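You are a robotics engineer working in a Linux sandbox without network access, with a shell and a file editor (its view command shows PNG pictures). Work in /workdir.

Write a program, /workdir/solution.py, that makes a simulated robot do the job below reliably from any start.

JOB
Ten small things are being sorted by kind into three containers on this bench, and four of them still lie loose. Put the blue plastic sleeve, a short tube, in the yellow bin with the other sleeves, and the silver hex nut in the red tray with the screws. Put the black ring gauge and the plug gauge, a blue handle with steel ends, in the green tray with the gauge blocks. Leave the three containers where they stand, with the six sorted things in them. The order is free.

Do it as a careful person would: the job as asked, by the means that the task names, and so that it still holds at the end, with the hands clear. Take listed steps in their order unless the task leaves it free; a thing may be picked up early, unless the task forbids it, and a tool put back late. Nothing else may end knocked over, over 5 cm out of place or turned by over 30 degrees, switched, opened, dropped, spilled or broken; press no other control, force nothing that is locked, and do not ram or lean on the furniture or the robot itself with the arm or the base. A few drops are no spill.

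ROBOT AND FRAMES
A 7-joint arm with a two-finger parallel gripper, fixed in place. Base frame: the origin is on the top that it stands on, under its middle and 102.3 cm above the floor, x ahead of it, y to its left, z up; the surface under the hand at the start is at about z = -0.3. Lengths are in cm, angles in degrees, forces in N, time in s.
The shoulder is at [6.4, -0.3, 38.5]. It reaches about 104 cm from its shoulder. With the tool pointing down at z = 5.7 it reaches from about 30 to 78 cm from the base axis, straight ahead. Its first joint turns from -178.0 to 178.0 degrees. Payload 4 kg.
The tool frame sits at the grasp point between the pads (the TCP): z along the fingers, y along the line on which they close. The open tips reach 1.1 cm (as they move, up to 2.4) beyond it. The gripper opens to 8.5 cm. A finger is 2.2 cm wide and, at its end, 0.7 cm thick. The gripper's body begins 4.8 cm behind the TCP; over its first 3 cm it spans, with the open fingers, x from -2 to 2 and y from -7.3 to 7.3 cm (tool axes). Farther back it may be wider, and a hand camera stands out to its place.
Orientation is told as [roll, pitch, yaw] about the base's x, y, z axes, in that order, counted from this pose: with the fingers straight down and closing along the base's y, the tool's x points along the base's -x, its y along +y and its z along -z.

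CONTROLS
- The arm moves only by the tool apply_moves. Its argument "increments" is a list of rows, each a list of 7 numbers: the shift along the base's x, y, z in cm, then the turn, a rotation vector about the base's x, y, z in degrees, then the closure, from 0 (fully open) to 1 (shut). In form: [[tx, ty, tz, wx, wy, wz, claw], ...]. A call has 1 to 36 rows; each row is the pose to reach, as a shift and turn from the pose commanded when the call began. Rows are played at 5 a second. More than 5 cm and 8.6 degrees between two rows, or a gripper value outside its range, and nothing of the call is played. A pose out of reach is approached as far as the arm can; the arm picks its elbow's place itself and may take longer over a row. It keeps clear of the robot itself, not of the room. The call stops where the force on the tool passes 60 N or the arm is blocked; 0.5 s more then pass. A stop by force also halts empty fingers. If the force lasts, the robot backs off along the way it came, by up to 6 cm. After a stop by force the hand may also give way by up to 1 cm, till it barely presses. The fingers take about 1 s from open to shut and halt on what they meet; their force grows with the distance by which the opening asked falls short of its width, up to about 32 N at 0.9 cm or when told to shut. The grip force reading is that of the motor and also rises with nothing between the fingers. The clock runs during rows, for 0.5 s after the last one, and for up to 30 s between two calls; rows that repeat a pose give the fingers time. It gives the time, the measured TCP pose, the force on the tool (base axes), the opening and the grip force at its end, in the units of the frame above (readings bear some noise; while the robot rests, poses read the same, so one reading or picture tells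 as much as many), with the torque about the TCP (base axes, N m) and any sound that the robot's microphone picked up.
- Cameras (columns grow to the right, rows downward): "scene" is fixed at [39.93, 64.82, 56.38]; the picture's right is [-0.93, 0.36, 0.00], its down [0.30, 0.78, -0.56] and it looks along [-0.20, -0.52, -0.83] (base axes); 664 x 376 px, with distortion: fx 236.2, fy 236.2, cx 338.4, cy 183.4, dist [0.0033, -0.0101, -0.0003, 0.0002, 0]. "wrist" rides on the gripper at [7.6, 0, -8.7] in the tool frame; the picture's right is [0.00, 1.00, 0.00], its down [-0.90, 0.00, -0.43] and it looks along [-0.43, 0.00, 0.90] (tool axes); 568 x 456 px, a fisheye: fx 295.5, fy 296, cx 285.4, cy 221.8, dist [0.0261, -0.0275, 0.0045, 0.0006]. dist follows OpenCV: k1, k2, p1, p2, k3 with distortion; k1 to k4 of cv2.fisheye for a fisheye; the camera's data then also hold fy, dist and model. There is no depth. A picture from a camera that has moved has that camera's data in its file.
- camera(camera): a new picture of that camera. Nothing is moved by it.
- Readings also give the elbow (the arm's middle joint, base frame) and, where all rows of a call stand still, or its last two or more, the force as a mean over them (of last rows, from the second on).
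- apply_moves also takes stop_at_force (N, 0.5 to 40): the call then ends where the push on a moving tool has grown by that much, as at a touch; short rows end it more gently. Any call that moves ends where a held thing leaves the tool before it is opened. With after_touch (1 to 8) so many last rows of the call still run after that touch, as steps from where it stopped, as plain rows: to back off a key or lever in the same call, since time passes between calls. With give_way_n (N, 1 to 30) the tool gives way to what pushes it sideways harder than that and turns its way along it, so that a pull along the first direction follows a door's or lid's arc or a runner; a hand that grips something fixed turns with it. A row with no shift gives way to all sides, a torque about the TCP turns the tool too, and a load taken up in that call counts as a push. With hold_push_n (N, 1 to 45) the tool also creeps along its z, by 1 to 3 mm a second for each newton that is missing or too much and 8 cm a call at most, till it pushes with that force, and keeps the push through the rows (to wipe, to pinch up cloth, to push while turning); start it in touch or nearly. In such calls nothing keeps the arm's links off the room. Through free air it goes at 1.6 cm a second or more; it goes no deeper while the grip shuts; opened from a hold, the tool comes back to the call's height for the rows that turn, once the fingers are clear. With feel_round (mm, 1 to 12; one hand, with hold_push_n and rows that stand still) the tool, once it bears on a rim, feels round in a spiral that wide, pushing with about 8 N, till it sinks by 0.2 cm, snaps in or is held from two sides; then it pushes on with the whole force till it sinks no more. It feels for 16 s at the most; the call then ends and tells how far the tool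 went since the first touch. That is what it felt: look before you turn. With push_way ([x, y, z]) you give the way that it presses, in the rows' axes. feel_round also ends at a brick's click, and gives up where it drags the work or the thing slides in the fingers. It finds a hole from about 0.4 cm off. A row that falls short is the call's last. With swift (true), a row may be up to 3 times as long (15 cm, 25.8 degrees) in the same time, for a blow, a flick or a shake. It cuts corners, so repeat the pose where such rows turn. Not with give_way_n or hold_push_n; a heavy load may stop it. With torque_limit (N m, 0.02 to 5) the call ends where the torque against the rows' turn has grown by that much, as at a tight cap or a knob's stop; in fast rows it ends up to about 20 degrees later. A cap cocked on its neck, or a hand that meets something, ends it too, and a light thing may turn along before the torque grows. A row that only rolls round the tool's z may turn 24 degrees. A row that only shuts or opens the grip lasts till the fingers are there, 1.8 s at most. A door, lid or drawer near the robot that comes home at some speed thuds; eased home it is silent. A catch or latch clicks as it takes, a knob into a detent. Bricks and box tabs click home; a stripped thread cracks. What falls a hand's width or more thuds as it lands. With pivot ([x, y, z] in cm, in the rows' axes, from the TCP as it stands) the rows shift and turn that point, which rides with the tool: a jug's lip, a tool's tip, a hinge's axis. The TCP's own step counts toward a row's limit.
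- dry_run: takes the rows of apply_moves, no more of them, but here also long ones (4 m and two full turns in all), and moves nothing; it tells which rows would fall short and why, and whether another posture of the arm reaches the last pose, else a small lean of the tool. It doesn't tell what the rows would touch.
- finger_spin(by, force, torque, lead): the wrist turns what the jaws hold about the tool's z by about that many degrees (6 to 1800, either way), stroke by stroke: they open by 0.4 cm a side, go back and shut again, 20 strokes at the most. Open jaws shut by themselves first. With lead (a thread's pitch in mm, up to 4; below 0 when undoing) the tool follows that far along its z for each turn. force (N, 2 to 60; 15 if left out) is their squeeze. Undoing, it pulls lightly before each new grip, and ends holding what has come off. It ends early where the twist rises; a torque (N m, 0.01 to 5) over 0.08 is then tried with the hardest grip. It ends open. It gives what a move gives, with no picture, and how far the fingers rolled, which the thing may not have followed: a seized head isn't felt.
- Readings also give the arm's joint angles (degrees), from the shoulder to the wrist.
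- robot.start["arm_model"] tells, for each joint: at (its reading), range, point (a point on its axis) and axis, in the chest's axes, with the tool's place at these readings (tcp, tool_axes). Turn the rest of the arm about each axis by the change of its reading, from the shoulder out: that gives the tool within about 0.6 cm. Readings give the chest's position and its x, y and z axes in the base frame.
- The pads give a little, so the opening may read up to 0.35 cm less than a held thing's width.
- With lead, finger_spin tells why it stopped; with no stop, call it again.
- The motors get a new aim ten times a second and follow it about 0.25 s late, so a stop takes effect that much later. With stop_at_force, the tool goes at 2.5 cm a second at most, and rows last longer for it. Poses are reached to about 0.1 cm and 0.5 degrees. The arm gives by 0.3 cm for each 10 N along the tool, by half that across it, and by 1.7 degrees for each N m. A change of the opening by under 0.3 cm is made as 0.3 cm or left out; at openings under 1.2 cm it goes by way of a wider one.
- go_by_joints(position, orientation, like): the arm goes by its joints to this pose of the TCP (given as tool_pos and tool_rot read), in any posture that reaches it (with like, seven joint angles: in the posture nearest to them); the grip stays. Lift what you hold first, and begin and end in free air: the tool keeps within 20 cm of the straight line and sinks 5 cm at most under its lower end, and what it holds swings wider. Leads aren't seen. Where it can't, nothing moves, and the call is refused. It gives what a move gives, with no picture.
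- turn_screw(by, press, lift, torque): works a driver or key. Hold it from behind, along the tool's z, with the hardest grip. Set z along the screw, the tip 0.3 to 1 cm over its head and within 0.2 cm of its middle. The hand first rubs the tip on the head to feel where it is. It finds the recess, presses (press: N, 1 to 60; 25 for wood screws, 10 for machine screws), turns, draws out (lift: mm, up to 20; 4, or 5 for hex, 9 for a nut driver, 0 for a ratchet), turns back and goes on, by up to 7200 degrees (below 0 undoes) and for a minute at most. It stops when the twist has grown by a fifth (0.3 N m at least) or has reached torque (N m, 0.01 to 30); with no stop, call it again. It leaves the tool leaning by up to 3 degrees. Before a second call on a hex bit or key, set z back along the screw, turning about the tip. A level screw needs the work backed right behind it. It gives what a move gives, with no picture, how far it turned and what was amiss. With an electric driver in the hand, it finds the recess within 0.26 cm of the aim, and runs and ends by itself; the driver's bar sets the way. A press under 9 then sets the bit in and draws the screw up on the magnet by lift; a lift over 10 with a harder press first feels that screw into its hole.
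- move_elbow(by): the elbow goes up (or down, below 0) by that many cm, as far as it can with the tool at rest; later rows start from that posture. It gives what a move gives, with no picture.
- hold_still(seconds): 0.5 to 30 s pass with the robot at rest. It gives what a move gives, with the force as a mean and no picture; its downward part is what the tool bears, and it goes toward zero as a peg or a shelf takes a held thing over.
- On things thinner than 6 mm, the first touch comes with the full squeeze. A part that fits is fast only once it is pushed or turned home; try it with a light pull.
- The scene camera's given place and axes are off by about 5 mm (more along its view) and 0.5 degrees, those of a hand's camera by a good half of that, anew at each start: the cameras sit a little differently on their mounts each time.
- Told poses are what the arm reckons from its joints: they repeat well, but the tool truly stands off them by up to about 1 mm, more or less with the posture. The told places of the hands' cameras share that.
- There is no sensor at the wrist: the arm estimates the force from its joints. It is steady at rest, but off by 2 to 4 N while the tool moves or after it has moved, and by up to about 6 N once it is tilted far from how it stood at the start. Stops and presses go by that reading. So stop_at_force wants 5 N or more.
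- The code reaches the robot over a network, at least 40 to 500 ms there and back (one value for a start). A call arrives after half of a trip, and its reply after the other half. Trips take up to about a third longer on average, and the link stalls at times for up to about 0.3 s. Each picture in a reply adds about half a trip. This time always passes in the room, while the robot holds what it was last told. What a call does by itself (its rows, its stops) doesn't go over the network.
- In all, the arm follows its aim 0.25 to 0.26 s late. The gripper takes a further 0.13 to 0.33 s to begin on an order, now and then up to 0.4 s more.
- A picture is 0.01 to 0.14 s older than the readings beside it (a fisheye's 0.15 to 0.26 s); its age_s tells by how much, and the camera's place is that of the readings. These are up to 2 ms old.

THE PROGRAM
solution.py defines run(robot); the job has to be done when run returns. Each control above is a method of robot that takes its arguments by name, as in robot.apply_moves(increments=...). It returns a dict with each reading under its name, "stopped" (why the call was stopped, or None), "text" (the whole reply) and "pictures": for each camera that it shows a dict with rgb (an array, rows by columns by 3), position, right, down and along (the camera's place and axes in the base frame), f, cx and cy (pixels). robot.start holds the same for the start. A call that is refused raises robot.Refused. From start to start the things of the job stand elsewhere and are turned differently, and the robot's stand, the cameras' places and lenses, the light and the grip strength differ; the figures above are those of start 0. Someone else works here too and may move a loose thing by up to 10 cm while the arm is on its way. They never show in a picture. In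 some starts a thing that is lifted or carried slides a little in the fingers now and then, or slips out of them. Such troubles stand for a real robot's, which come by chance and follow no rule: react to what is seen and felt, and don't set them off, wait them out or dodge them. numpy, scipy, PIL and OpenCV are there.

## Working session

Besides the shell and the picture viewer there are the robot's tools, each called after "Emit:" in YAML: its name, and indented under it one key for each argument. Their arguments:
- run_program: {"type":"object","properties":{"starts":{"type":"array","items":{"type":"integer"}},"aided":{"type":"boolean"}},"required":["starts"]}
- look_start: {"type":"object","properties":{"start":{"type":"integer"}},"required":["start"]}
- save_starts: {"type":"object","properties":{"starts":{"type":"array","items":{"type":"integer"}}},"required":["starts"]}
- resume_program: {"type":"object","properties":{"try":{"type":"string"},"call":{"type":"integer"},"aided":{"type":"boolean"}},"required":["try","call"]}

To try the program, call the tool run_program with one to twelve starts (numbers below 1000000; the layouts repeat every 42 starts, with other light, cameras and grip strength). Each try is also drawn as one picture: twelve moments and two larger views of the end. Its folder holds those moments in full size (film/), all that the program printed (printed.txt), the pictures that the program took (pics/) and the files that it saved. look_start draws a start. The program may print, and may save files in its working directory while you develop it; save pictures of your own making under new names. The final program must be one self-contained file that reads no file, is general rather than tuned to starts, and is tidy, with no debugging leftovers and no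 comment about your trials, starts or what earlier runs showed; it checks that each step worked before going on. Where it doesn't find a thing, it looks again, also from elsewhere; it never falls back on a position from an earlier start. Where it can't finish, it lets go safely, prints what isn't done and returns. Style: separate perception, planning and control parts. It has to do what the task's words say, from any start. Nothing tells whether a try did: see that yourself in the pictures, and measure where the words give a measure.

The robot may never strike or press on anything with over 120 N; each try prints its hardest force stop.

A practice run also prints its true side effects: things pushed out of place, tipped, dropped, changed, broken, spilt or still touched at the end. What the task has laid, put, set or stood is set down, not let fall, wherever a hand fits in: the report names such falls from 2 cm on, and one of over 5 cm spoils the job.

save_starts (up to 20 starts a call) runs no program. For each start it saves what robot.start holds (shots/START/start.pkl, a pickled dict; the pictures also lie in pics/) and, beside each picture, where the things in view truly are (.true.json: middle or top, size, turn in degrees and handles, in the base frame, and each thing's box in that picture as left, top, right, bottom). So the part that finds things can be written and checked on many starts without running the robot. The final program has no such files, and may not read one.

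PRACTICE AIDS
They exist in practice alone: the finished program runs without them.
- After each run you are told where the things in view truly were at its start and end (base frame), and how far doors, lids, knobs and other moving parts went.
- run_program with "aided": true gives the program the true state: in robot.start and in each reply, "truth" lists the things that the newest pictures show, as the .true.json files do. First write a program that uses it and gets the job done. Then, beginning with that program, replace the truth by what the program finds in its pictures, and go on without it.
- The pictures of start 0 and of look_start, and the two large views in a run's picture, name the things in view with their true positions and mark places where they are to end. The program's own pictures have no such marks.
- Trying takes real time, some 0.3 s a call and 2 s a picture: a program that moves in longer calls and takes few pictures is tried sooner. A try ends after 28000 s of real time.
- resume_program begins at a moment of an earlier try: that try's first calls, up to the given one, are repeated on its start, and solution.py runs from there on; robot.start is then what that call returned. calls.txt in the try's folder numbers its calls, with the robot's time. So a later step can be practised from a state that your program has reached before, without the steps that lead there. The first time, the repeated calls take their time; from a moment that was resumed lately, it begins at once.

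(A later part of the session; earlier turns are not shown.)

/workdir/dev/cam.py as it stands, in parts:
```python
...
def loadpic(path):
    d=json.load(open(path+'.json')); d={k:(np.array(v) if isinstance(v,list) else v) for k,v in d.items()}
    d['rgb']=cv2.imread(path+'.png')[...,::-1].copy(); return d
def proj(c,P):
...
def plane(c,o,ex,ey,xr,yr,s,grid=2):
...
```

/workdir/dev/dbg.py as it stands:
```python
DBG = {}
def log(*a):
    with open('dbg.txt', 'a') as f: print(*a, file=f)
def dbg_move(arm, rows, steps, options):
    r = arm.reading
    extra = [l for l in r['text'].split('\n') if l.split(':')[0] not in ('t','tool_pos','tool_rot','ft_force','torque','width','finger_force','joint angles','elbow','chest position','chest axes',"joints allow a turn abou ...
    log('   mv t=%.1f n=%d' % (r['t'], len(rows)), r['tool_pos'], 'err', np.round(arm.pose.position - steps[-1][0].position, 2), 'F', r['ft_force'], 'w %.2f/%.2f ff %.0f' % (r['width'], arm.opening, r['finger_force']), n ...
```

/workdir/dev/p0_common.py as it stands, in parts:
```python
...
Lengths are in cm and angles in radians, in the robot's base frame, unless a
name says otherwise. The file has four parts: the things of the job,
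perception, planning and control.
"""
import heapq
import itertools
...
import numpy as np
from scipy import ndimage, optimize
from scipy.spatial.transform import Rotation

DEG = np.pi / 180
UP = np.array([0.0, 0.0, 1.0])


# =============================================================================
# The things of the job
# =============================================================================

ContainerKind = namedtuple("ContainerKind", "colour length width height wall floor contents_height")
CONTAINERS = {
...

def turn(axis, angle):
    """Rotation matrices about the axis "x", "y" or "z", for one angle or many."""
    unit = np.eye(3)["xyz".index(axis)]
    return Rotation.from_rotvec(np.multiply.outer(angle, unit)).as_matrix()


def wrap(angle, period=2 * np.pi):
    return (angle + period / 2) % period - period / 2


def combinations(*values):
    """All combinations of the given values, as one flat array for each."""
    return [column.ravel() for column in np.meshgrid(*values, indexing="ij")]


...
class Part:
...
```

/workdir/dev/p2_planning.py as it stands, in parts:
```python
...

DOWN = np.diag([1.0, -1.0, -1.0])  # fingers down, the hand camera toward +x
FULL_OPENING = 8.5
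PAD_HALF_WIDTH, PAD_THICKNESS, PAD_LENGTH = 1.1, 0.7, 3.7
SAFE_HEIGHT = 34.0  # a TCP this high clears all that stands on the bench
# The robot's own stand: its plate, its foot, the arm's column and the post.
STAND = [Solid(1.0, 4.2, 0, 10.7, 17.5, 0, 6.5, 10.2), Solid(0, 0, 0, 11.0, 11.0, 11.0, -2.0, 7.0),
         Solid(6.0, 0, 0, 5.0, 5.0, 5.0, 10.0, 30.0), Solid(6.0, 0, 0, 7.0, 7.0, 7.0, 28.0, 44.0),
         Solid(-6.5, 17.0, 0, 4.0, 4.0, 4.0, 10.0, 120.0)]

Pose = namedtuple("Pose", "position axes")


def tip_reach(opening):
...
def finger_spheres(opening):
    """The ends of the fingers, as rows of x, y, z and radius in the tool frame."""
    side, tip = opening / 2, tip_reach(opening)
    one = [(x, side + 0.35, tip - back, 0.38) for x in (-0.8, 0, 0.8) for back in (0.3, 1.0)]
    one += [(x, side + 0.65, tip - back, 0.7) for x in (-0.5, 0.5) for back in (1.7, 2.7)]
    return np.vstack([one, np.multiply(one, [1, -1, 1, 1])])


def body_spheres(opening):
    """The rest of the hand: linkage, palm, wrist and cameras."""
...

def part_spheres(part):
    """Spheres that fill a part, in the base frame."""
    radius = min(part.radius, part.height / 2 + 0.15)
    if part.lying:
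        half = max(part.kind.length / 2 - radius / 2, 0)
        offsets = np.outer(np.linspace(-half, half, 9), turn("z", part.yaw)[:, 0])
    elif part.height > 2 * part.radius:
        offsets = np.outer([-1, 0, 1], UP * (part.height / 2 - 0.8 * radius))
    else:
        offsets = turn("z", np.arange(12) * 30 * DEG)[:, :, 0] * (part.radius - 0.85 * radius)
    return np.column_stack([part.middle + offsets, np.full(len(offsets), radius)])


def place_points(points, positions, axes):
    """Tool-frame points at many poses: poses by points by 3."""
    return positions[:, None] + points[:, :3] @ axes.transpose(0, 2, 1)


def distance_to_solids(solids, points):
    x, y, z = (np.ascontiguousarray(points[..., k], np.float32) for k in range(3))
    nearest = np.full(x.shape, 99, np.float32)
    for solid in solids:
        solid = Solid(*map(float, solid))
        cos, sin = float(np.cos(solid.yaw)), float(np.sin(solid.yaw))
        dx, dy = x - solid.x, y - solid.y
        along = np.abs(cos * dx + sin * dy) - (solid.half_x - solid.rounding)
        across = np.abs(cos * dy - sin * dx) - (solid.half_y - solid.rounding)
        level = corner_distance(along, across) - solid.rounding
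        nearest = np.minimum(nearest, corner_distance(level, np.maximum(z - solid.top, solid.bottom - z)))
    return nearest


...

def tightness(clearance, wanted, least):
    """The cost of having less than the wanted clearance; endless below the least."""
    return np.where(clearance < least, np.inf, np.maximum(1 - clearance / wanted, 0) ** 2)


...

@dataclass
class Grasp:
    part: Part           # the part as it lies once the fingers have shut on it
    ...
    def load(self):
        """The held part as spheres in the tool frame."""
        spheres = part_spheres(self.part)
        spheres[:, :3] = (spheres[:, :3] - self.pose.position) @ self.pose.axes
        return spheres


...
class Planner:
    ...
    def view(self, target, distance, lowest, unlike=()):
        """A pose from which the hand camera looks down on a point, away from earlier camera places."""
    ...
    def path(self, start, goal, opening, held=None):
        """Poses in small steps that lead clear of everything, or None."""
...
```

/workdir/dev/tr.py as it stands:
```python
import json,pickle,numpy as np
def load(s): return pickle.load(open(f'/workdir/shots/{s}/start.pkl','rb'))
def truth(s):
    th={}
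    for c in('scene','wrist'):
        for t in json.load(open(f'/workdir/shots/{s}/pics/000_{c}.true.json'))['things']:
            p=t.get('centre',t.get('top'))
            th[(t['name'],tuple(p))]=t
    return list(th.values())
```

View /workdir/dev/m1.png

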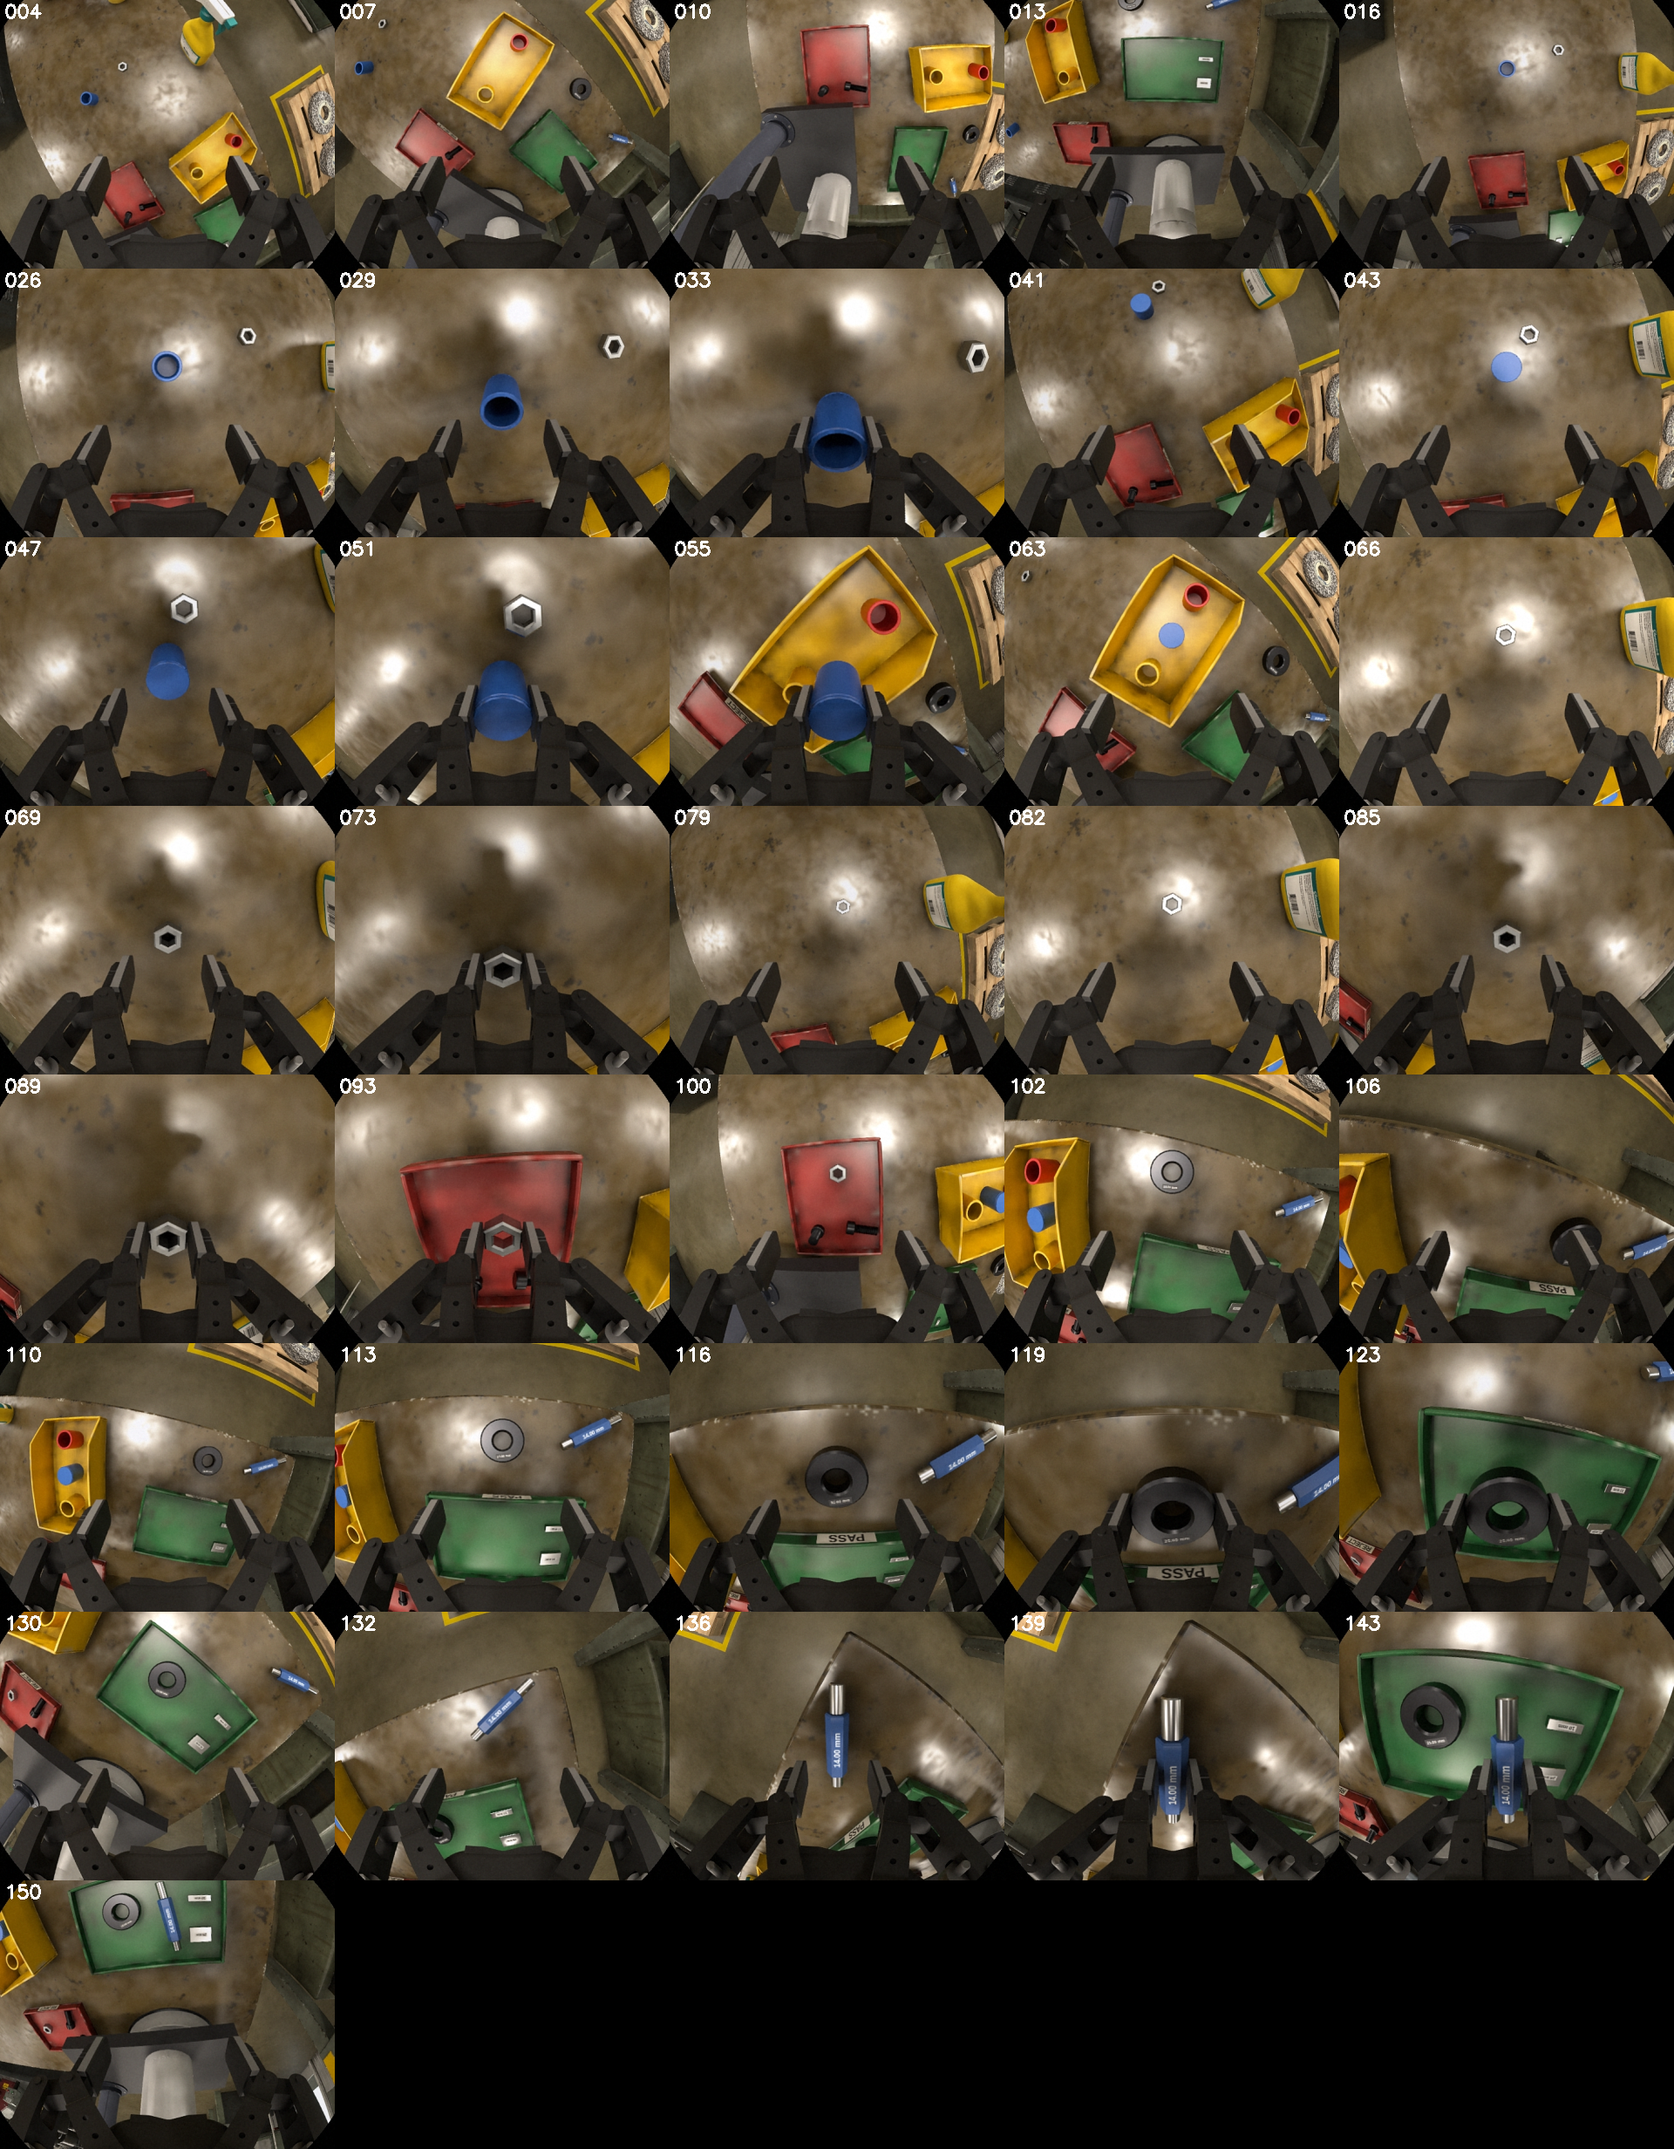

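```bash
cd /workdir/dev; cat > ds.py <<'E'
import json,glob,os,numpy as np,cv2
from cam import loadpic,proj
from tr import load,truth
DEG=np.pi/180
def rz(a): return np.array([[np.cos(a),-np.sin(a),0],[np.sin(a),np.cos(a),0],[0,0,1]])
L={'yellow bin':(28.05,-6.95,10),'red tray':(27.95,23.05,0),'green tray':(0,0,0)}
N={'yellow parts bin':'yellow bin','reject tray':'red tray','pass tray':'green tray'}
def layout(T):
    out={}
    for t in T:
        if t['name'] in N and 'top' in t:
            n=N[t['name']]; z=t['top'][2]-(.4 if 'bin' in n else .5)
            out[n]=(np.array([*t['top'][:2],z]),(t['yaw']-(90 if 'bin' in n else 0))*DEG)
            a=(t['yaw']-L[n][2])*DEG; o=out[n][0]-rz(a)@[L[n][0],L[n][1],0]
    if not out: return None
    for k,(x,y,w) in L.items(): out.setdefault(k,(o+rz(a)@[x,y,0],a+(w-90)*DEG if w else a))
    out['frame']=(o,a); out['bottle']=(o+rz(a)@[58.1,-16.8,0],a)
    return out
def parts(T,lay):
    o,a=lay['frame']; P={}
    for t in T:
        n={'protective sleeve':'sleeve'}.get(t['name'],t['name'])
        if n in('sleeve','hex nut','ring gauge','plug gauge'):
            l=(np.array(t['centre'])-o)@rz(a)
            if n=='sleeve' and min(np.hypot(l[0]-26.8,l[1]),np.hypot(l[0]-29.3,l[1]+13.8))<1.5: continue
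            P[n]=t
    return P
def starts(rng=range(30)):
    for s in rng:
        d=load(s); T=truth(s); lay=layout(T); P=parts(T,lay)
        for c in('scene','wrist'):
            yield dict(id=f's{s}_{c}',run=f's{s}',tag='start',cam=c,pic=d['pictures'][c],lay=lay,parts=P,z=lay['frame'][0][2],width=d['width'],pos=d['tool_pos'],rot=d['tool_rot'],elbow=d['elbow'])
def run(r):
    D='/workdir/runs/'+r
    if not os.path.exists(D+'/log.json'): return
    LG=json.load(open(D+'/log.json')); fs=sorted(glob.glob(D+'/pics/*.png'),key=lambda f:(int(os.path.basename(f).split('_')[0]),f))[2:]
    lay=layout([t for l in LG for t in l['truth']]); P={}
    if lay is None: return
    for l in LG[::-1]: P.update(parts(l['truth'],lay))
    for l,f in zip(LG,fs):
        P={**P,**parts(l['truth'],lay)}
        yield dict(id=r+'/'+os.path.basename(f)[:-4],run=r,tag=l['tag'],cam=l['cam'],pic=loadpic(f[:-4]),lay=lay,parts=P,z=lay['frame'][0][2],width=l['width'],pos=l['pos'],rot=l['rot'],elbow=l['elbow'])
def runs(pat='*'):
    for r in sorted(glob.glob('/workdir/runs/'+pat)): yield from run(os.path.basename(r))
E
cat > stat.py <<'E'
E
rm stat.py
cat > cst.py <<'E'
from ds import *
import itertools,collections
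S=collections.defaultdict(list)
for e in itertools.chain(starts(),(e for e in runs('00[56]*') if e['tag'].split()[0] in('over','near','hover'))):
    c=e['pic']; hsv=cv2.cvtColor(c['rgb'].astype(np.float32)/255,cv2.COLOR_RGB2HSV); H,W=hsv.shape[:2]
    def smp(k,P):
        uv=np.round(proj(c,P)).astype(int); ok=(uv[:,0]>40)&(uv[:,0]<W-40)&(uv[:,1]>=0)&(uv[:,1]<(250 if e['cam']=='wrist' else H))
        if ok.mean()>.9:
            v=hsv[uv[ok,1],uv[ok,0]]; v[:,0]=(v[:,0]+60)%360-60; S[k,e['cam']].append(np.median(v,0))
    g=np.array(list(itertools.product(np.linspace(-5,5,9),np.linspace(-5,5,9),[.5])))
    for k in L: S; smp(k,e['lay'][k][0]+g)
    o,a=e['lay']['frame']; smp('bench',o+rz(a)@[48,5,0]+g);smp('bench2',o+rz(a)@[0,-15,0]+g)
    smp('bottle',e['lay']['bottle'][0]+g*.2+[0,0,15])
    for k,t in e['parts'].items():
        r={'sleeve':1.7,'hex nut':1.15,'ring gauge':2.1,'plug gauge':.6}[k]; an=np.arange(12)*.52
        smp(k,np.array(t['centre'])+np.column_stack([r*np.cos(an),r*np.sin(an),an*0+t['size'][2]/2]))
for k in sorted(S):
    v=np.array(S[k]); print(k,len(v),*[np.percentile(v[:,i],[3,15,50,85,97]).round(2 if i else 0).tolist() if 0 else ' '.join(('%.2f' if i else '%.0f')%x for x in np.percentile(v[:,i],[3,15,50,85,97]))+' |' for i in range(3)])
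E
python cst.py
```

```text
('bench', 'scene') 29 33 34 36 40 43 | 0.24 0.28 0.37 0.40 0.45 | 0.35 0.37 0.45 0.52 0.56 |
('bench', 'wrist') 23 34 34 36 41 72 | 0.05 0.15 0.32 0.41 0.44 | 0.36 0.46 0.52 0.61 0.75 |
('bench2', 'scene') 29 33 34 38 42 45 | 0.22 0.29 0.36 0.45 0.49 | 0.31 0.34 0.40 0.50 0.53 |
('bench2', 'wrist') 26 34 36 37 43 45 | 0.20 0.23 0.32 0.44 0.47 | 0.29 0.38 0.46 0.56 0.62 |
('bottle', 'scene') 24 44 45 47 49 52 | 0.59 0.79 0.87 0.90 0.91 | 0.58 0.62 0.70 0.81 0.91 |
('bottle', 'wrist') 6 38 44 55 135 161 | 0.18 0.30 0.59 0.85 0.85 | 0.50 0.50 0.61 0.96 0.99 |
('green tray', 'scene') 30 112 116 123 135 137 | 0.29 0.31 0.38 0.47 0.49 | 0.43 0.45 0.49 0.56 0.63 |
('green tray', 'wrist') 15 110 112 120 136 141 | 0.25 0.26 0.31 0.39 0.44 | 0.47 0.51 0.56 0.65 0.71 |
('hex nut', 'scene') 29 28 33 37 51 123 | 0.05 0.08 0.18 0.30 0.49 | 0.20 0.29 0.43 0.62 0.90 |
('hex nut', 'wrist') 45 10 26 37 54 202 | 0.00 0.02 0.08 0.12 0.23 | 0.34 0.52 0.72 0.98 1.00 |
('plug gauge', 'scene') 29 47 144 218 220 223 | 0.10 0.19 0.30 0.43 0.51 | 0.30 0.39 0.62 0.76 0.93 |
('plug gauge', 'wrist') 41 216 216 218 219 220 | 0.24 0.32 0.39 0.49 0.57 | 0.55 0.59 0.78 0.85 0.88 |
('red tray', 'scene') 30 -1 1 4 7 9 | 0.30 0.36 0.47 0.59 0.65 | 0.47 0.58 0.68 0.79 0.94 |
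('red tray', 'wrist') 32 -2 0 5 8 11 | 0.31 0.34 0.46 0.54 0.57 | 0.51 0.60 0.75 0.92 1.00 |
('ring gauge', 'scene') 29 -5 18 35 90 214 | 0.03 0.05 0.10 0.25 0.31 | 0.14 0.20 0.27 0.36 0.59 |
('ring gauge', 'wrist') 28 -20 4 33 216 233 | 0.04 0.04 0.06 0.10 0.15 | 0.22 0.25 0.37 0.51 0.58 |
('sleeve', 'scene') 30 114 161 220 222 226 | 0.14 0.34 0.46 0.66 0.68 | 0.26 0.34 0.44 0.52 0.82 |
('sleeve', 'wrist') 26 114 217 219 221 224 | 0.20 0.36 0.47 0.55 0.60 | 0.31 0.38 0.56 0.80 0.90 |
('yellow bin', 'scene') 30 39 40 43 46 46 | 0.50 0.63 0.77 0.95 0.99 | 0.56 0.73 0.86 0.92 0.98 |
('yellow bin', 'wrist') 33 41 42 46 51 55 | 0.34 0.44 0.62 0.75 0.80 | 0.74 0.80 0.94 1.00 1.00 |
```

```bash
cd /workdir/dev; cat > cls.py <<'E'
from ds import *
import sys
def classes(rgb):
    h,s,v=cv2.split(cv2.cvtColor(cv2.GaussianBlur(rgb.astype(np.float32)/255,(0,0),.7),cv2.COLOR_RGB2HSV)); c=s*v
    near=lambda m,w:np.abs((h-m+180)%360-180)<w
    return dict(yellow=near(47,13)&(s+1.6*c>1.05),red=near(0,17)&(c>.1)&(s>.2),green=near(135,42)&(c>.06)&(s>.2),blue=near(218,20)&(c>.1)&(s>.25))
COL=dict(yellow=(255,255,0),red=(255,0,0),green=(0,255,0),blue=(0,80,255))
ims=[]
E=[e for e in runs('00[56]*') if e['tag'] in('over yellow bin',)]
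for e in E[:8]:
    rgb=e['pic']['rgb']; o=(rgb*.35).astype(np.uint8)
    for k,m in classes(rgb).items(): o[m]=COL[k]
    ims.append(cv2.resize(np.hstack([rgb,o])[:400],None,fx=.75,fy=.75,interpolation=cv2.INTER_AREA))
cv2.imwrite('m1.png',np.vstack([np.hstack(ims[i:i+2]) for i in range(0,8,2)])[...,::-1])
E
python cls.py
```

```text
(no output)
```

View /workdir/dev/m1.png

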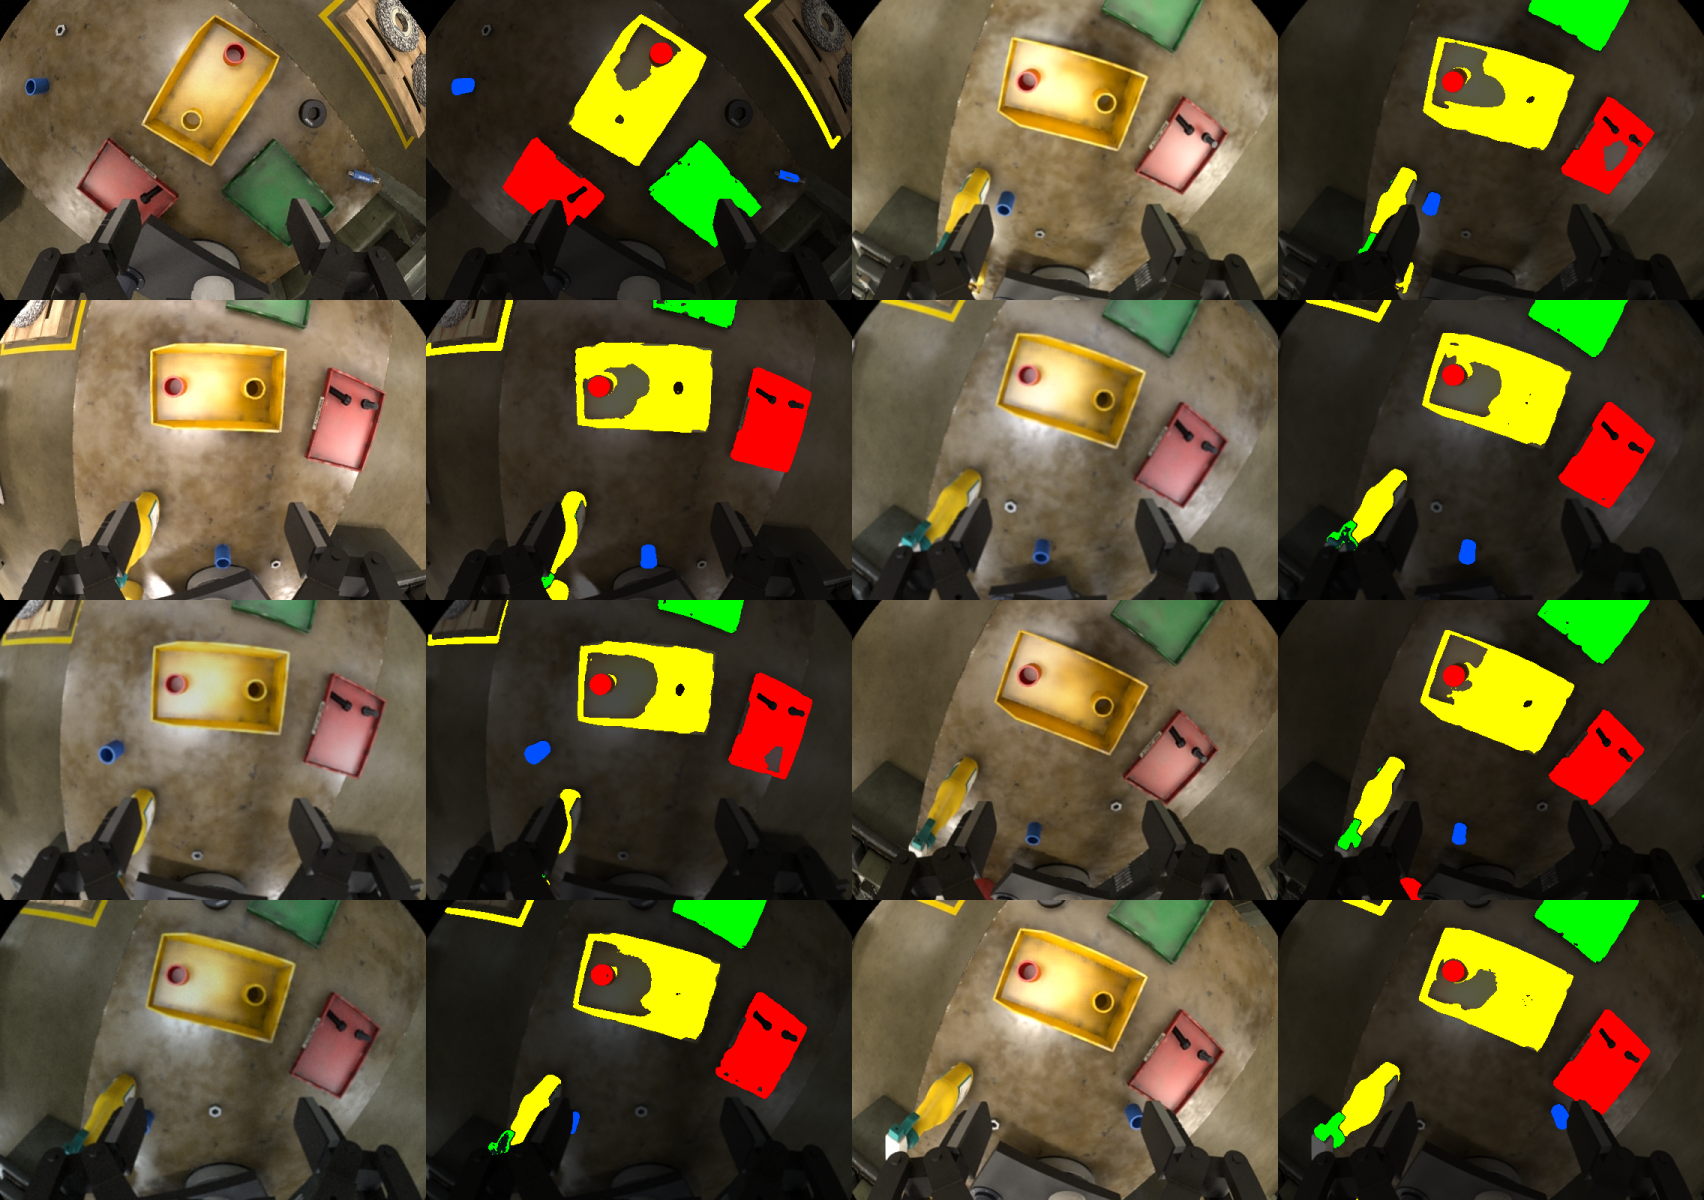

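```bash
cd /workdir/dev; cat > geo.py <<'E'
from ds import *
from cam import plane
E=list(run('005_start0')); g=lambda t:[e for e in E if e['tag']==t][-1]
ims=[]
for tag in('hover plug gauge','near plug gauge'):
    e=g(tag); t=e['parts']['plug gauge']; R=rz(t['yaw']*DEG); ims.append(plane(e['pic'],t['centre'],R[:,0],R[:,1],(-7,7),(-2,2),50,1))
row=[]
for tag,n,h,r in(('hover hex nut','hex nut',.75,2),('near hex nut','hex nut',.75,2),('near ring gauge','ring gauge',1,4)):
    e=g(tag); t=e['parts'][n]; R=rz(t['yaw']*DEG); row.append(cv2.resize(plane(e['pic'],np.array(t['centre'])+[0,0,h],R[:,0],R[:,1],(-r,r),(-r,r),116/r,1),(233,233)))
ims.append(np.pad(np.hstack(row),((0,0),(0,1),(0,0))))
A=np.vstack(ims)
e=g('lost ring gauge'); f,a=e['lay']['yellow bin']; R=rz(a); s=np.sign((e['pic']['position']-f)@R[:,1])
B=[plane(e['pic'],f+R[:,1]*s*7,R[:,0],[0,0,-1],(-14,14),(-10,2),25,2),plane(e['pic'],f-R[:,1]*s*6.5,R[:,0],[0,0,-1],(-14,14),(-10,2),25,2)]
B=np.pad(np.vstack(B),((0,33),(0,0),(0,0)))
cv2.imwrite('m1.png',np.hstack([A,B])[...,::-1])
E
python geo.py
```

```text
(no output)
```

View /workdir/dev/m1.png

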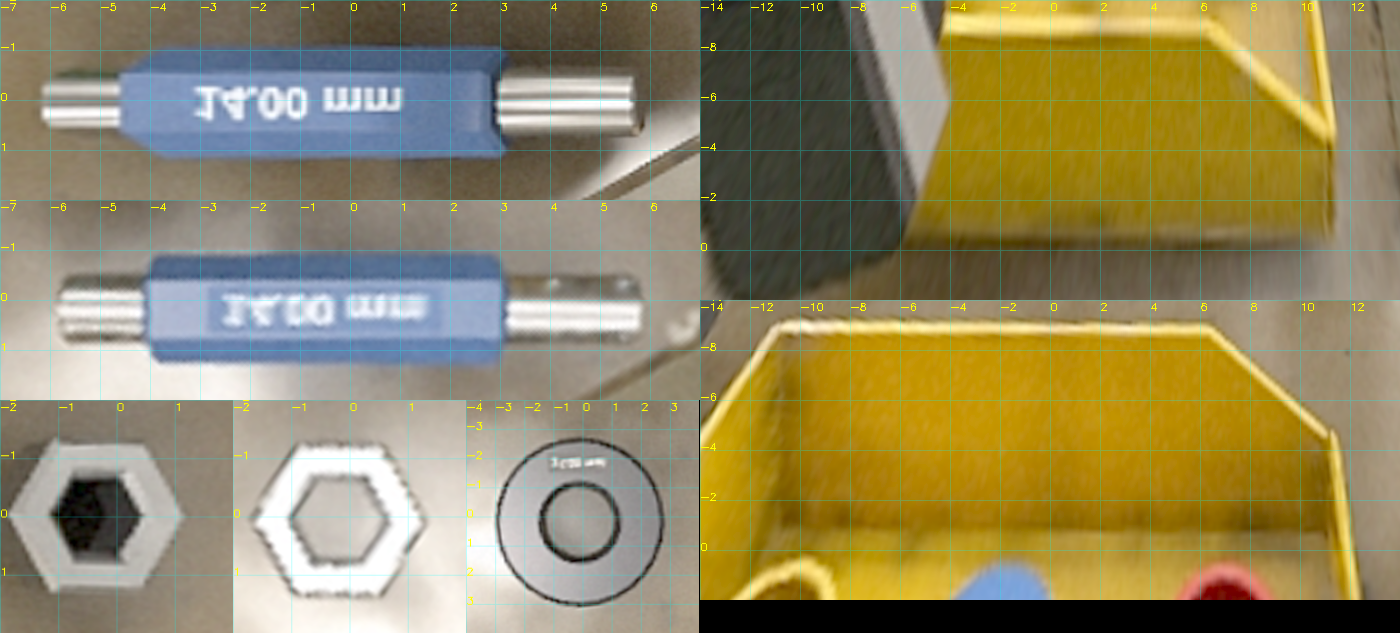

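```bash
cd /workdir/dev; mkdir -p old; cp p0_common.py p2_planning.py p3_control.py aided.py old/
python - <<'E'
import re
p2=open('p2_planning.py').read(); p0=open('p0_common.py').read()
a=p2.index('DOWN = np.diag'); b=p2.index('def part_spheres'); c=p2.index('def place_points'); d=p2.index('def distance_to_solids'); e=p2.index('def tightness')
robot=p2[a:b]; ps=p2[b:c]; pp=p2[c:d]; dist=p2[d:e]
p2=p2[:a]+'''DOWN = np.diag([1.0, -1.0, -1.0])  # fingers down, the hand camera toward +x
SAFE_HEIGHT = 34.0  # a TCP this high clears all that stands on the bench


'''+p2[e:]
p2=p2.replace('part_spheres(self.part)','self.part.spheres()')
robot=robot.replace('DOWN = np.diag([1.0, -1.0, -1.0])  # fingers down, the hand camera toward +x\n','').replace('SAFE_HEIGHT = 34.0  # a TCP this high clears all that stands on the bench\n','').replace('\nPose = namedtuple("Pose", "position axes")\n','')
head=p0[:p0.index('DEG = np.pi')].replace('from scipy import ndimage, optimize\n','from scipy import ndimage\nfrom scipy.spatial import ConvexHull\n').replace('''The file has four parts: the things of the job,
perception, planning and control.''','''The file's parts are geometry, the models of the robot and
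of the things, perception, planning, control and the job itself.''')
helpers=p0[p0.index('def turn('):p0.index('@dataclass\nclass Container')]
classes=p0[p0.index('@dataclass\nclass Container'):].rstrip()+'''

    def spheres(self):
        """Spheres that fill the part, as rows of x, y, z and radius."""
        radius = min(self.radius, self.height / 2 + 0.15)
        if self.lying:
            half = max(self.kind.length / 2 - radius / 2, 0)
            offsets = np.outer(np.linspace(-half, half, 9), turn("z", self.yaw)[:, 0])
        elif self.height > 2 * self.radius:
            offsets = np.outer([-1, 0, 1], UP * (self.height / 2 - 0.8 * radius))
        else:
            offsets = turn("z", np.arange(12) * 30 * DEG)[:, :, 0] * (self.radius - 0.85 * radius)
        return np.column_stack([self.middle + offsets, np.full(len(offsets), radius)])


'''
bar='# '+'='*77+'\n'
sec=lambda t:bar+'# '+t+'\n'+bar+'\n'
kinds='''# "bevel" is the length and the height of what is cut off the top at a container's front end.
ContainerKind = namedtuple("ContainerKind", "colour length width height wall floor bevel contents_height")
CONTAINERS = {
    "yellow bin": ContainerKind("yellow", 23.0, 14.0, 8.5, 0.5, 0.4, (5.2, 3.9), 5.4),
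    "red tray": ContainerKind("red", 20.0, 16.0, 2.4, 0.6, 0.5, (0.0, 0.0), 4.5),
    "green tray": ContainerKind("green", 24.0, 16.0, 2.4, 0.6, 0.5, (0.0, 0.0), 1.5),
}

# Each part is a prism: "length" runs along its axis, and "sides" is 0 where it is round.
PartKind = namedtuple("PartKind", "home colour diameter length bore sides")
PARTS = {
    "sleeve": PartKind("yellow bin", "blue", 3.8, 5.3, 3.0, 0),
    "hex nut": PartKind("red tray", "grey", 3.05, 1.5, 1.7, 6),
    "plug gauge": PartKind("green tray", "blue", 2.2, 12.4, 0.0, 6),
    "ring gauge": PartKind("green tray", "grey", 5.9, 2.0, 2.6, 0),
}
PLUG_HANDLE_LENGTH = 7.0
PLUG_END_DIAMETER = 1.4


'''
p0=head+sec('Geometry')+'''DEG = np.pi / 180
UP = np.array([0.0, 0.0, 1.0])

Pose = namedtuple("Pose", "position axes")
# An upright block with rounded corners; all obstacles are made of these.
Solid = namedtuple("Solid", "x y yaw half_x half_y rounding bottom top")


'''+helpers+pp+dist+sec("The robot's shape")+robot+sec('The things of the job')+kinds+classes
open('p0_common.py','w').write(p0); open('p2_planning.py','w').write(p2)
E
cat > p1_perception.py <<'E'
# =============================================================================
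# Perception
# =============================================================================

def colour_masks(rgb):
    """Which pixels have each of the colours that the things of the job have."""
    hue, saturation, value = cv2.split(cv2.cvtColor(cv2.GaussianBlur(rgb, (0, 0), 0.7), cv2.COLOR_RGB2HSV))
    chroma = saturation * value

    def hues(middle, spread):
        return np.abs(wrap(hue - middle, 360)) < spread

    vivid = {"yellow": hues(47, 13) & (saturation + 1.6 * chroma > 1.05),
             "red": hues(0, 17) & (saturation > 0.2) & (chroma > 0.1),
             "green": hues(135, 45) & (saturation > 0.2) & (chroma > 0.06),
             "blue": hues(218, 20) & (saturation > 0.22) & (chroma > 0.09)}
    masks = {name: ndimage.binary_fill_holes(mask) for name, mask in vivid.items()}
    return {**masks, "grey": (saturation < 0.25) | (value < 0.22)}


def edge_field(lab, blur):
    """Edges as vectors: their angle is twice the gradient's, their length from 0 (none) to 1 (stark)."""
    smooth = cv2.GaussianBlur(lab, (0, 0), blur)
    dx, dy = (cv2.Scharr(smooth, -1, *order, scale=np.hypot(blur, 1.0) / 32) for order in ((1, 0), (0, 1)))
    doubled = np.dstack([(dx * dx - dy * dy).sum(axis=2), (2 * dx * dy).sum(axis=2)])
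    slope = np.sqrt(np.linalg.norm(doubled, axis=2, keepdims=True)) + 1e-6
    return doubled / (slope * (slope + 4.0))


def sample(image, pixels):
    """An image's values at a table of pixel places; 0 outside it."""
    return cv2.remap(np.asarray(image, np.float32), np.asarray(pixels, np.float32), None, cv2.INTER_LINEAR)


def sight_blocked(camera, points, solids):
    """Whether solids stand between a camera and points."""
    blocked = np.zeros(points.shape[:-1], bool)
    for share in np.linspace(0.1, 0.95, 20) ** 2:
        blocked |= distance_to_solids(solids, points + share * (camera - points)) < 0.6
    return blocked


def level_grid(middle, half_x, half_y, step):
    """Points in rows (y) and columns (x) on the level plane through a middle point."""
    x, y = np.meshgrid(np.arange(-half_x, half_x + step / 2, step), np.arange(-half_y, half_y + step / 2, step))
    return middle + np.dstack([x, y, np.zeros_like(x)])


def blobs_as_solids(mask, grid, least_cells, margin, bottom, top):
    """A rounded block around each blob of a mask over a level grid."""
    labels, count = ndimage.label(ndimage.binary_dilation(mask, iterations=2))
    solids = []
    for label in range(1, count + 1):
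        points = grid[mask & (labels == label)]
        if len(points) >= least_cells:
            (x, y), size, angle = cv2.minAreaRect(np.float32(points[:, :2]))
            half_x, half_y = np.array(size) / 2 + margin
            solids.append(Solid(x, y, angle * DEG, half_x, half_y, min(0.7 * min(half_x, half_y), 2.5), bottom, top))
    return solids


class Picture:
    """A camera's picture, with its geometry, its colours and edges, and what the robot hides in it."""

    def __init__(self, data, robot_spheres):
        self.position = np.array(data["position"], float)
        self.axes = np.column_stack([data["right"], data["down"], data["along"]])
        self.focal = np.array([data["f"], data["fy"]], np.float32)
        self.centre = np.array([data["cx"], data["cy"]], np.float32)
        self.distortion = [float(value) for value in data["dist"]]
        self.from_hand = data["model"] == "fisheye"
        rgb = np.asarray(data["rgb"], np.float32) / 255
        self.lab = cv2.cvtColor(rgb, cv2.COLOR_RGB2Lab)
        self.colours = colour_masks(rgb)
        self.usable = self.unhidden(robot_spheres)
        self.layers = {}

    def project(self, points):
        x, y, z = np.moveaxis(np.float32((points - self.position) @ self.axes), -1, 0)
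        if self.from_hand:
            aside = np.hypot(x, y) + 1e-6
            angle = np.minimum(np.arctan2(aside, z), 1.5)
            scale = angle * np.polyval(np.float32([*self.distortion[::-1], 1]), angle ** 2) / aside
            return np.stack([x * scale, y * scale], axis=-1) * self.focal + self.centre
        k1, k2, p1, p2, k3 = self.distortion
        depth = np.maximum(z, np.hypot(x, y) / 2.2 + 1e-6)
        x, y = x / depth, y / depth
        square = x * x + y * y
        scale = 1 + square * (k1 + square * (k2 + square * k3)) + 2 * (p1 * y + p2 * x)
        return np.stack([x * scale + p2 * square, y * scale + p1 * square], axis=-1) * self.focal + self.centre

    def rays(self, pixels):
        undistort = cv2.fisheye.undistortPoints if self.from_hand else cv2.undistortPoints
        flat = np.float64((pixels - self.centre) / self.focal).reshape(-1, 1, 2)
        flat = undistort(flat, np.eye(3), np.array(self.distortion))[:, 0]
        rays = np.column_stack([flat, np.ones(len(flat))]) @ self.axes.T
        return (rays / np.linalg.norm(rays, axis=1, keepdims=True)).reshape(*pixels.shape[:-1], 3)

    def at_height(self, rays, z):
        """Where rays come down to a height; far away for those that don't."""
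        return self.position + rays * (z - self.position[2]) / np.minimum(rays[..., 2:], -0.02)

    def pixel_size(self, points):
        return np.linalg.norm(points - self.position, axis=-1) / self.focal[0]

    def unhidden(self, spheres):
        height, width = self.lab.shape[:2]
        rays = self.rays(np.dstack(np.meshgrid(np.arange(1.5, width, 4), np.arange(1.5, height, 4))))
        offsets = spheres[:, :3] - self.position
        grazing = np.sum(offsets ** 2, axis=1) - spheres[:, 3] ** 2
        apart = grazing > 9.0  # the others stand for the camera's own housing
        hidden = (rays @ offsets[apart].T > np.sqrt(grazing[apart])).any(axis=2)
        hidden |= sight_blocked(self.position, self.at_height(rays, 0.0), STAND)
        hidden |= rays @ self.axes[:, 2] < np.cos(62 * DEG)
        return cv2.resize(np.float32(~hidden), (width, height))

    def shows(self, points):
        """Whether points lie in the picture and aren't behind the robot."""
        columns, rows = np.moveaxis(self.project(points), -1, 0)
        return ndimage.map_coordinates(self.usable, [rows, columns], order=0) > 0.5

    def layer(self, name, blur):
        """The edge field or a colour's mask, blurred by so many pixels."""
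        if (name, blur) not in self.layers:
            self.layers[name, blur] = (edge_field(self.lab, blur) if name == "edges" else
                                       cv2.GaussianBlur(np.float32(self.colours[name]), (0, 0), blur))
        return self.layers[name, blur]


class Outline:
    """The edges of a convex thing, in short pieces, for matching against pictures."""

    def __init__(self, corners, spacing, colour, symmetry, holes=()):
        """symmetry is the least turn that leaves the thing as it was; holes are (polygon, normal) on its faces."""
        self.colour, self.symmetry = colour, symmetry
        self.size = np.linalg.norm(corners[:, :2], axis=1).max()
        hull = ConvexHull(corners)
        edges = [(a, b, normal, normal) for polygon, normal in holes for a, b in zip(polygon, np.roll(polygon, 1, 0))]
        for face, k in np.ndindex(hull.neighbors.shape):
            other = hull.neighbors[face, k]
            left, right = hull.equations[[face, other], :3]
            a, b = corners[np.delete(hull.simplices[face], k)]
            if other > face and left @ right < 0.999:
                edges.append((a, b, left, right) if np.cross(left, right) @ (b - a) > 0 else (b, a, left, right))
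        pieces = []
        for a, b, left, right in edges:
            ends = np.linspace(a, b, max(round(np.linalg.norm(b - a) / spacing), 1) + 1)
            pieces += [(start, end, left, right) for start, end in zip(ends, ends[1:])]
        self.pieces = np.array(pieces).transpose(1, 0, 2)
        bend = np.sum(self.pieces[2] * self.pieces[3], axis=1)
        self.crisp = (bend < 0.85) | (bend > 0.999)  # the others only show as the rim of a round face

    def agreement(self, picture, feet, yaws, slack):
        """For each pose: how well the picture bears it out (up to 1), and the share of the outline in view."""
        starts, ends, left, right = self.pieces[:, None] @ turn("z", yaws).transpose(0, 2, 1)
        sight = picture.position - feet[:, None] - starts
        sees_left, sees_right = (np.einsum("npk,npk->np", normal, sight) > 0 for normal in (left, right))
        starts, ends = picture.project(starts + feet[:, None]), picture.project(ends + feet[:, None])
        pixels, lengths = (starts + ends) / 2, np.linalg.norm(ends - starts, axis=2) + 1e-6
        dx, dy = np.moveaxis(ends - starts, 2, 0) / lengths
        outward = np.dstack([-dy, dx]) * np.where(sees_left, 1, -1)[..., None]
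        usable = sample(picture.usable, pixels)
        rim = lengths * (sees_left != sees_right)
        shown = np.maximum(rim, lengths * (sees_left & self.crisp))

        def mean(values, weights):
            counted = np.maximum((weights * usable).sum(axis=1), 0.7 * weights.sum(axis=1))
            return (values * weights * usable).sum(axis=1) / counted

        blur = 0.7 * 2 ** np.clip(np.round(np.log2(slack / picture.pixel_size(feet[0]))), 0, 4)
        edges = sample(picture.layer("edges", blur), pixels)
        lined_up = mean(edges[..., 0] * (dy * dy - dx * dx) - edges[..., 1] * 2 * dx * dy, shown)
        inside, outside = (mean(sample(picture.layer(self.colour, blur), pixels + side * (blur + 1) * outward), rim)
                           for side in (-1, 1))
        if self.colour == "grey":  # so is glare on the bench: only the edges tell
            score = lined_up * np.minimum(0.5 + 1.5 * inside, 1.4)
        else:
            score = 0.4 * lined_up + 0.75 * (inside - outside)
        return score, (shown * usable).sum(axis=1) / shown.sum(axis=1)

    def fit(self, pictures, foot, spread):
        """The foot, yaw and score of the best match within about so far of a guess."""
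        yaw, step = 0.0, spread / 3
        count = int(np.ceil(self.symmetry / min(1.5 * step / self.size, 20 * DEG)))
        shifts, turns = np.arange(-3, 4) * step, np.linspace(0, self.symmetry, max(count, 1), endpoint=False)
        while True:
            x, y, swing = combinations(shifts, shifts, turns)
            feet = foot + np.column_stack([x, y, np.zeros_like(x)])
            scores, shares = np.transpose([self.agreement(picture, feet, yaw + swing, max(step, 0.1))
                                           for picture in pictures], (1, 0, 2))
            weights = (shares.mean(axis=1) + 1e-6) / [picture.pixel_size(foot) ** 2 for picture in pictures]
            score = np.average(scores, axis=0, weights=weights)
            foot, yaw = feet[score.argmax()], yaw + swing[score.argmax()]
            if step < 0.07 or score.max() < 0.12:
                return foot, yaw, score.max()
            step /= 2.2
            shifts = np.arange(-2, 3) * step
            turns = 1.5 * shifts / self.size if self.symmetry else [0]


@functools.cache
def container_outline(name):
    kind = CONTAINERS[name]
    back, front, (cut_length, cut_height) = -kind.length / 2, kind.length / 2, kind.bevel
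    profile = {(back, 0), (front, 0), (front, kind.height - cut_height), (front - cut_length, kind.height),
               (back, kind.height)}
    corners = np.array([(x, side * kind.width / 2, z) for x, z in profile for side in (-1, 1)])
    return Outline(corners, 2.0, kind.colour, 2 * np.pi if cut_length else np.pi)


@functools.cache
def part_outline(name, lying):
    """The outline of a part; of the plug gauge, that of its handle."""
    kind, part = PARTS[name], Part(name, np.zeros(3), 0.0, lying)
    frame = np.roll(np.eye(3), 1, axis=0) if lying else np.eye(3)
    spokes = turn("z", np.linspace(0, 2 * np.pi, kind.sides or 20, endpoint=False))[:, :, 0] @ frame.T
    length = PLUG_HANDLE_LENGTH if name == "plug gauge" else kind.length
    faces = [(part.middle + normal * length / 2, normal) for normal in (frame[:, 2], -frame[:, 2])]
    corners = np.vstack([middle + spokes * part.radius for middle, _ in faces])
    holes = [(middle + spokes * kind.bore / 2, normal) for middle, normal in faces if kind.bore]
    symmetry = np.pi if lying else 2 * np.pi / kind.sides if kind.sides else 0
    return Outline(corners, max(length / 4, 0.5), kind.colour, symmetry, holes)


def blob_places(picture, colour, z):
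    """Where the larger blobs of a colour would lie at a height."""
    count, _, stats, middles = cv2.connectedComponentsWithStats(np.uint8(picture.colours[colour] * picture.usable))
    places = picture.at_height(picture.rays(np.nan_to_num(middles)), z)
    areas = stats[:, cv2.CC_STAT_AREA] * picture.pixel_size(places) ** 2
    return [places[k] for k in range(1, count) if areas[k] > 4.0 and stats[k, cv2.CC_STAT_AREA] > 15]


def round_places(picture, radii, z, most):
    """Where, at a height, edges run most nearly around circles of the given radii."""
    step, reach = 0.25, min(1.8 * (picture.position[2] - z), 75.0)
    ahead = picture.axes[:, 2] * [1, 1, 0] * reach / 2
    grid = level_grid([*picture.position[:2], z] + ahead, reach, reach, step)
    pixels = picture.project(grid)
    edges = edge_field(sample(picture.lab, pixels), 0.6) * cv2.erode(sample(picture.usable, pixels), None)[..., None]
    x, y, _ = np.moveaxis(level_grid(np.zeros(3), 3.5, 3.5, step), 2, 0)
    weights = sum(np.exp(-((np.hypot(x, y) - radius) / 0.25) ** 2) for radius in radii)
    response = sum(cv2.filter2D(edges[..., k], -1, weights * wave(2 * np.arctan2(y, x)) / weights.sum())
                   for k, wave in enumerate((np.cos, np.sin)))
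    peaks = (response == cv2.dilate(response, np.ones((11, 11)))) & (response > 0.1)
    return list(grid[peaks][np.argsort(-response[peaks])[:most]])


E
sed -i 's/^import heapq/import functools\nimport heapq/' p0_common.py
cat > ev.py <<'E'
import sys,time,itertools
import ds
src=''.join(open(f).read() for f in('p0_common.py','p1_perception.py','dbg.py')); exec(compile(src,'src','exec'))
def mkpic(e):
    ax=Rotation.from_euler('xyz',e['rot'],degrees=True).as_matrix()@np.diag([-1.,1,-1]); pos=np.array(e['pos'])
    S=np.vstack([finger_spheres(e['width']),body_spheres(e['width'])]); S[:,:3]=pos+S[:,:3]@ax.T
    J=[np.array([6,0,38.5]),np.array(e['elbow']),pos-ax[:,2]*31]
    A=np.vstack([np.linspace(a,b,10) for a,b in zip(J,J[1:])])
    return Picture(e['pic'],np.vstack([S,np.column_stack([A,np.full(len(A),6.)])]))
E
cat > t1.py <<'E'
exec(open('ev.py').read())
E=list(ds.run('005_start0')); ims=[]
for i in (1,3,7,35):
    t=time.time(); p=mkpic(E[i]); print(time.time()-t)
    a=E[i]['pic']['rgb'].copy(); a[...,2]=np.where(p.usable<.5,a[...,2]//2+100,a[...,2])
    ims.append(cv2.resize(a,(568,456)))
    if i in(3,35): ims.append(cv2.cvtColor(np.uint8(255*np.linalg.norm(p.layer('edges',.7),axis=2)),cv2.COLOR_GRAY2RGB))
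cv2.imwrite('m1.png',np.vstack([np.hstack(ims[:3]),np.hstack(ims[3:])])[...,::-1])
E
python --version; python t1.py
```

```text
Python 3.13.15
0.1293163299560547
0.0444645881652832
0.04272055625915527
0.04003763198852539
```

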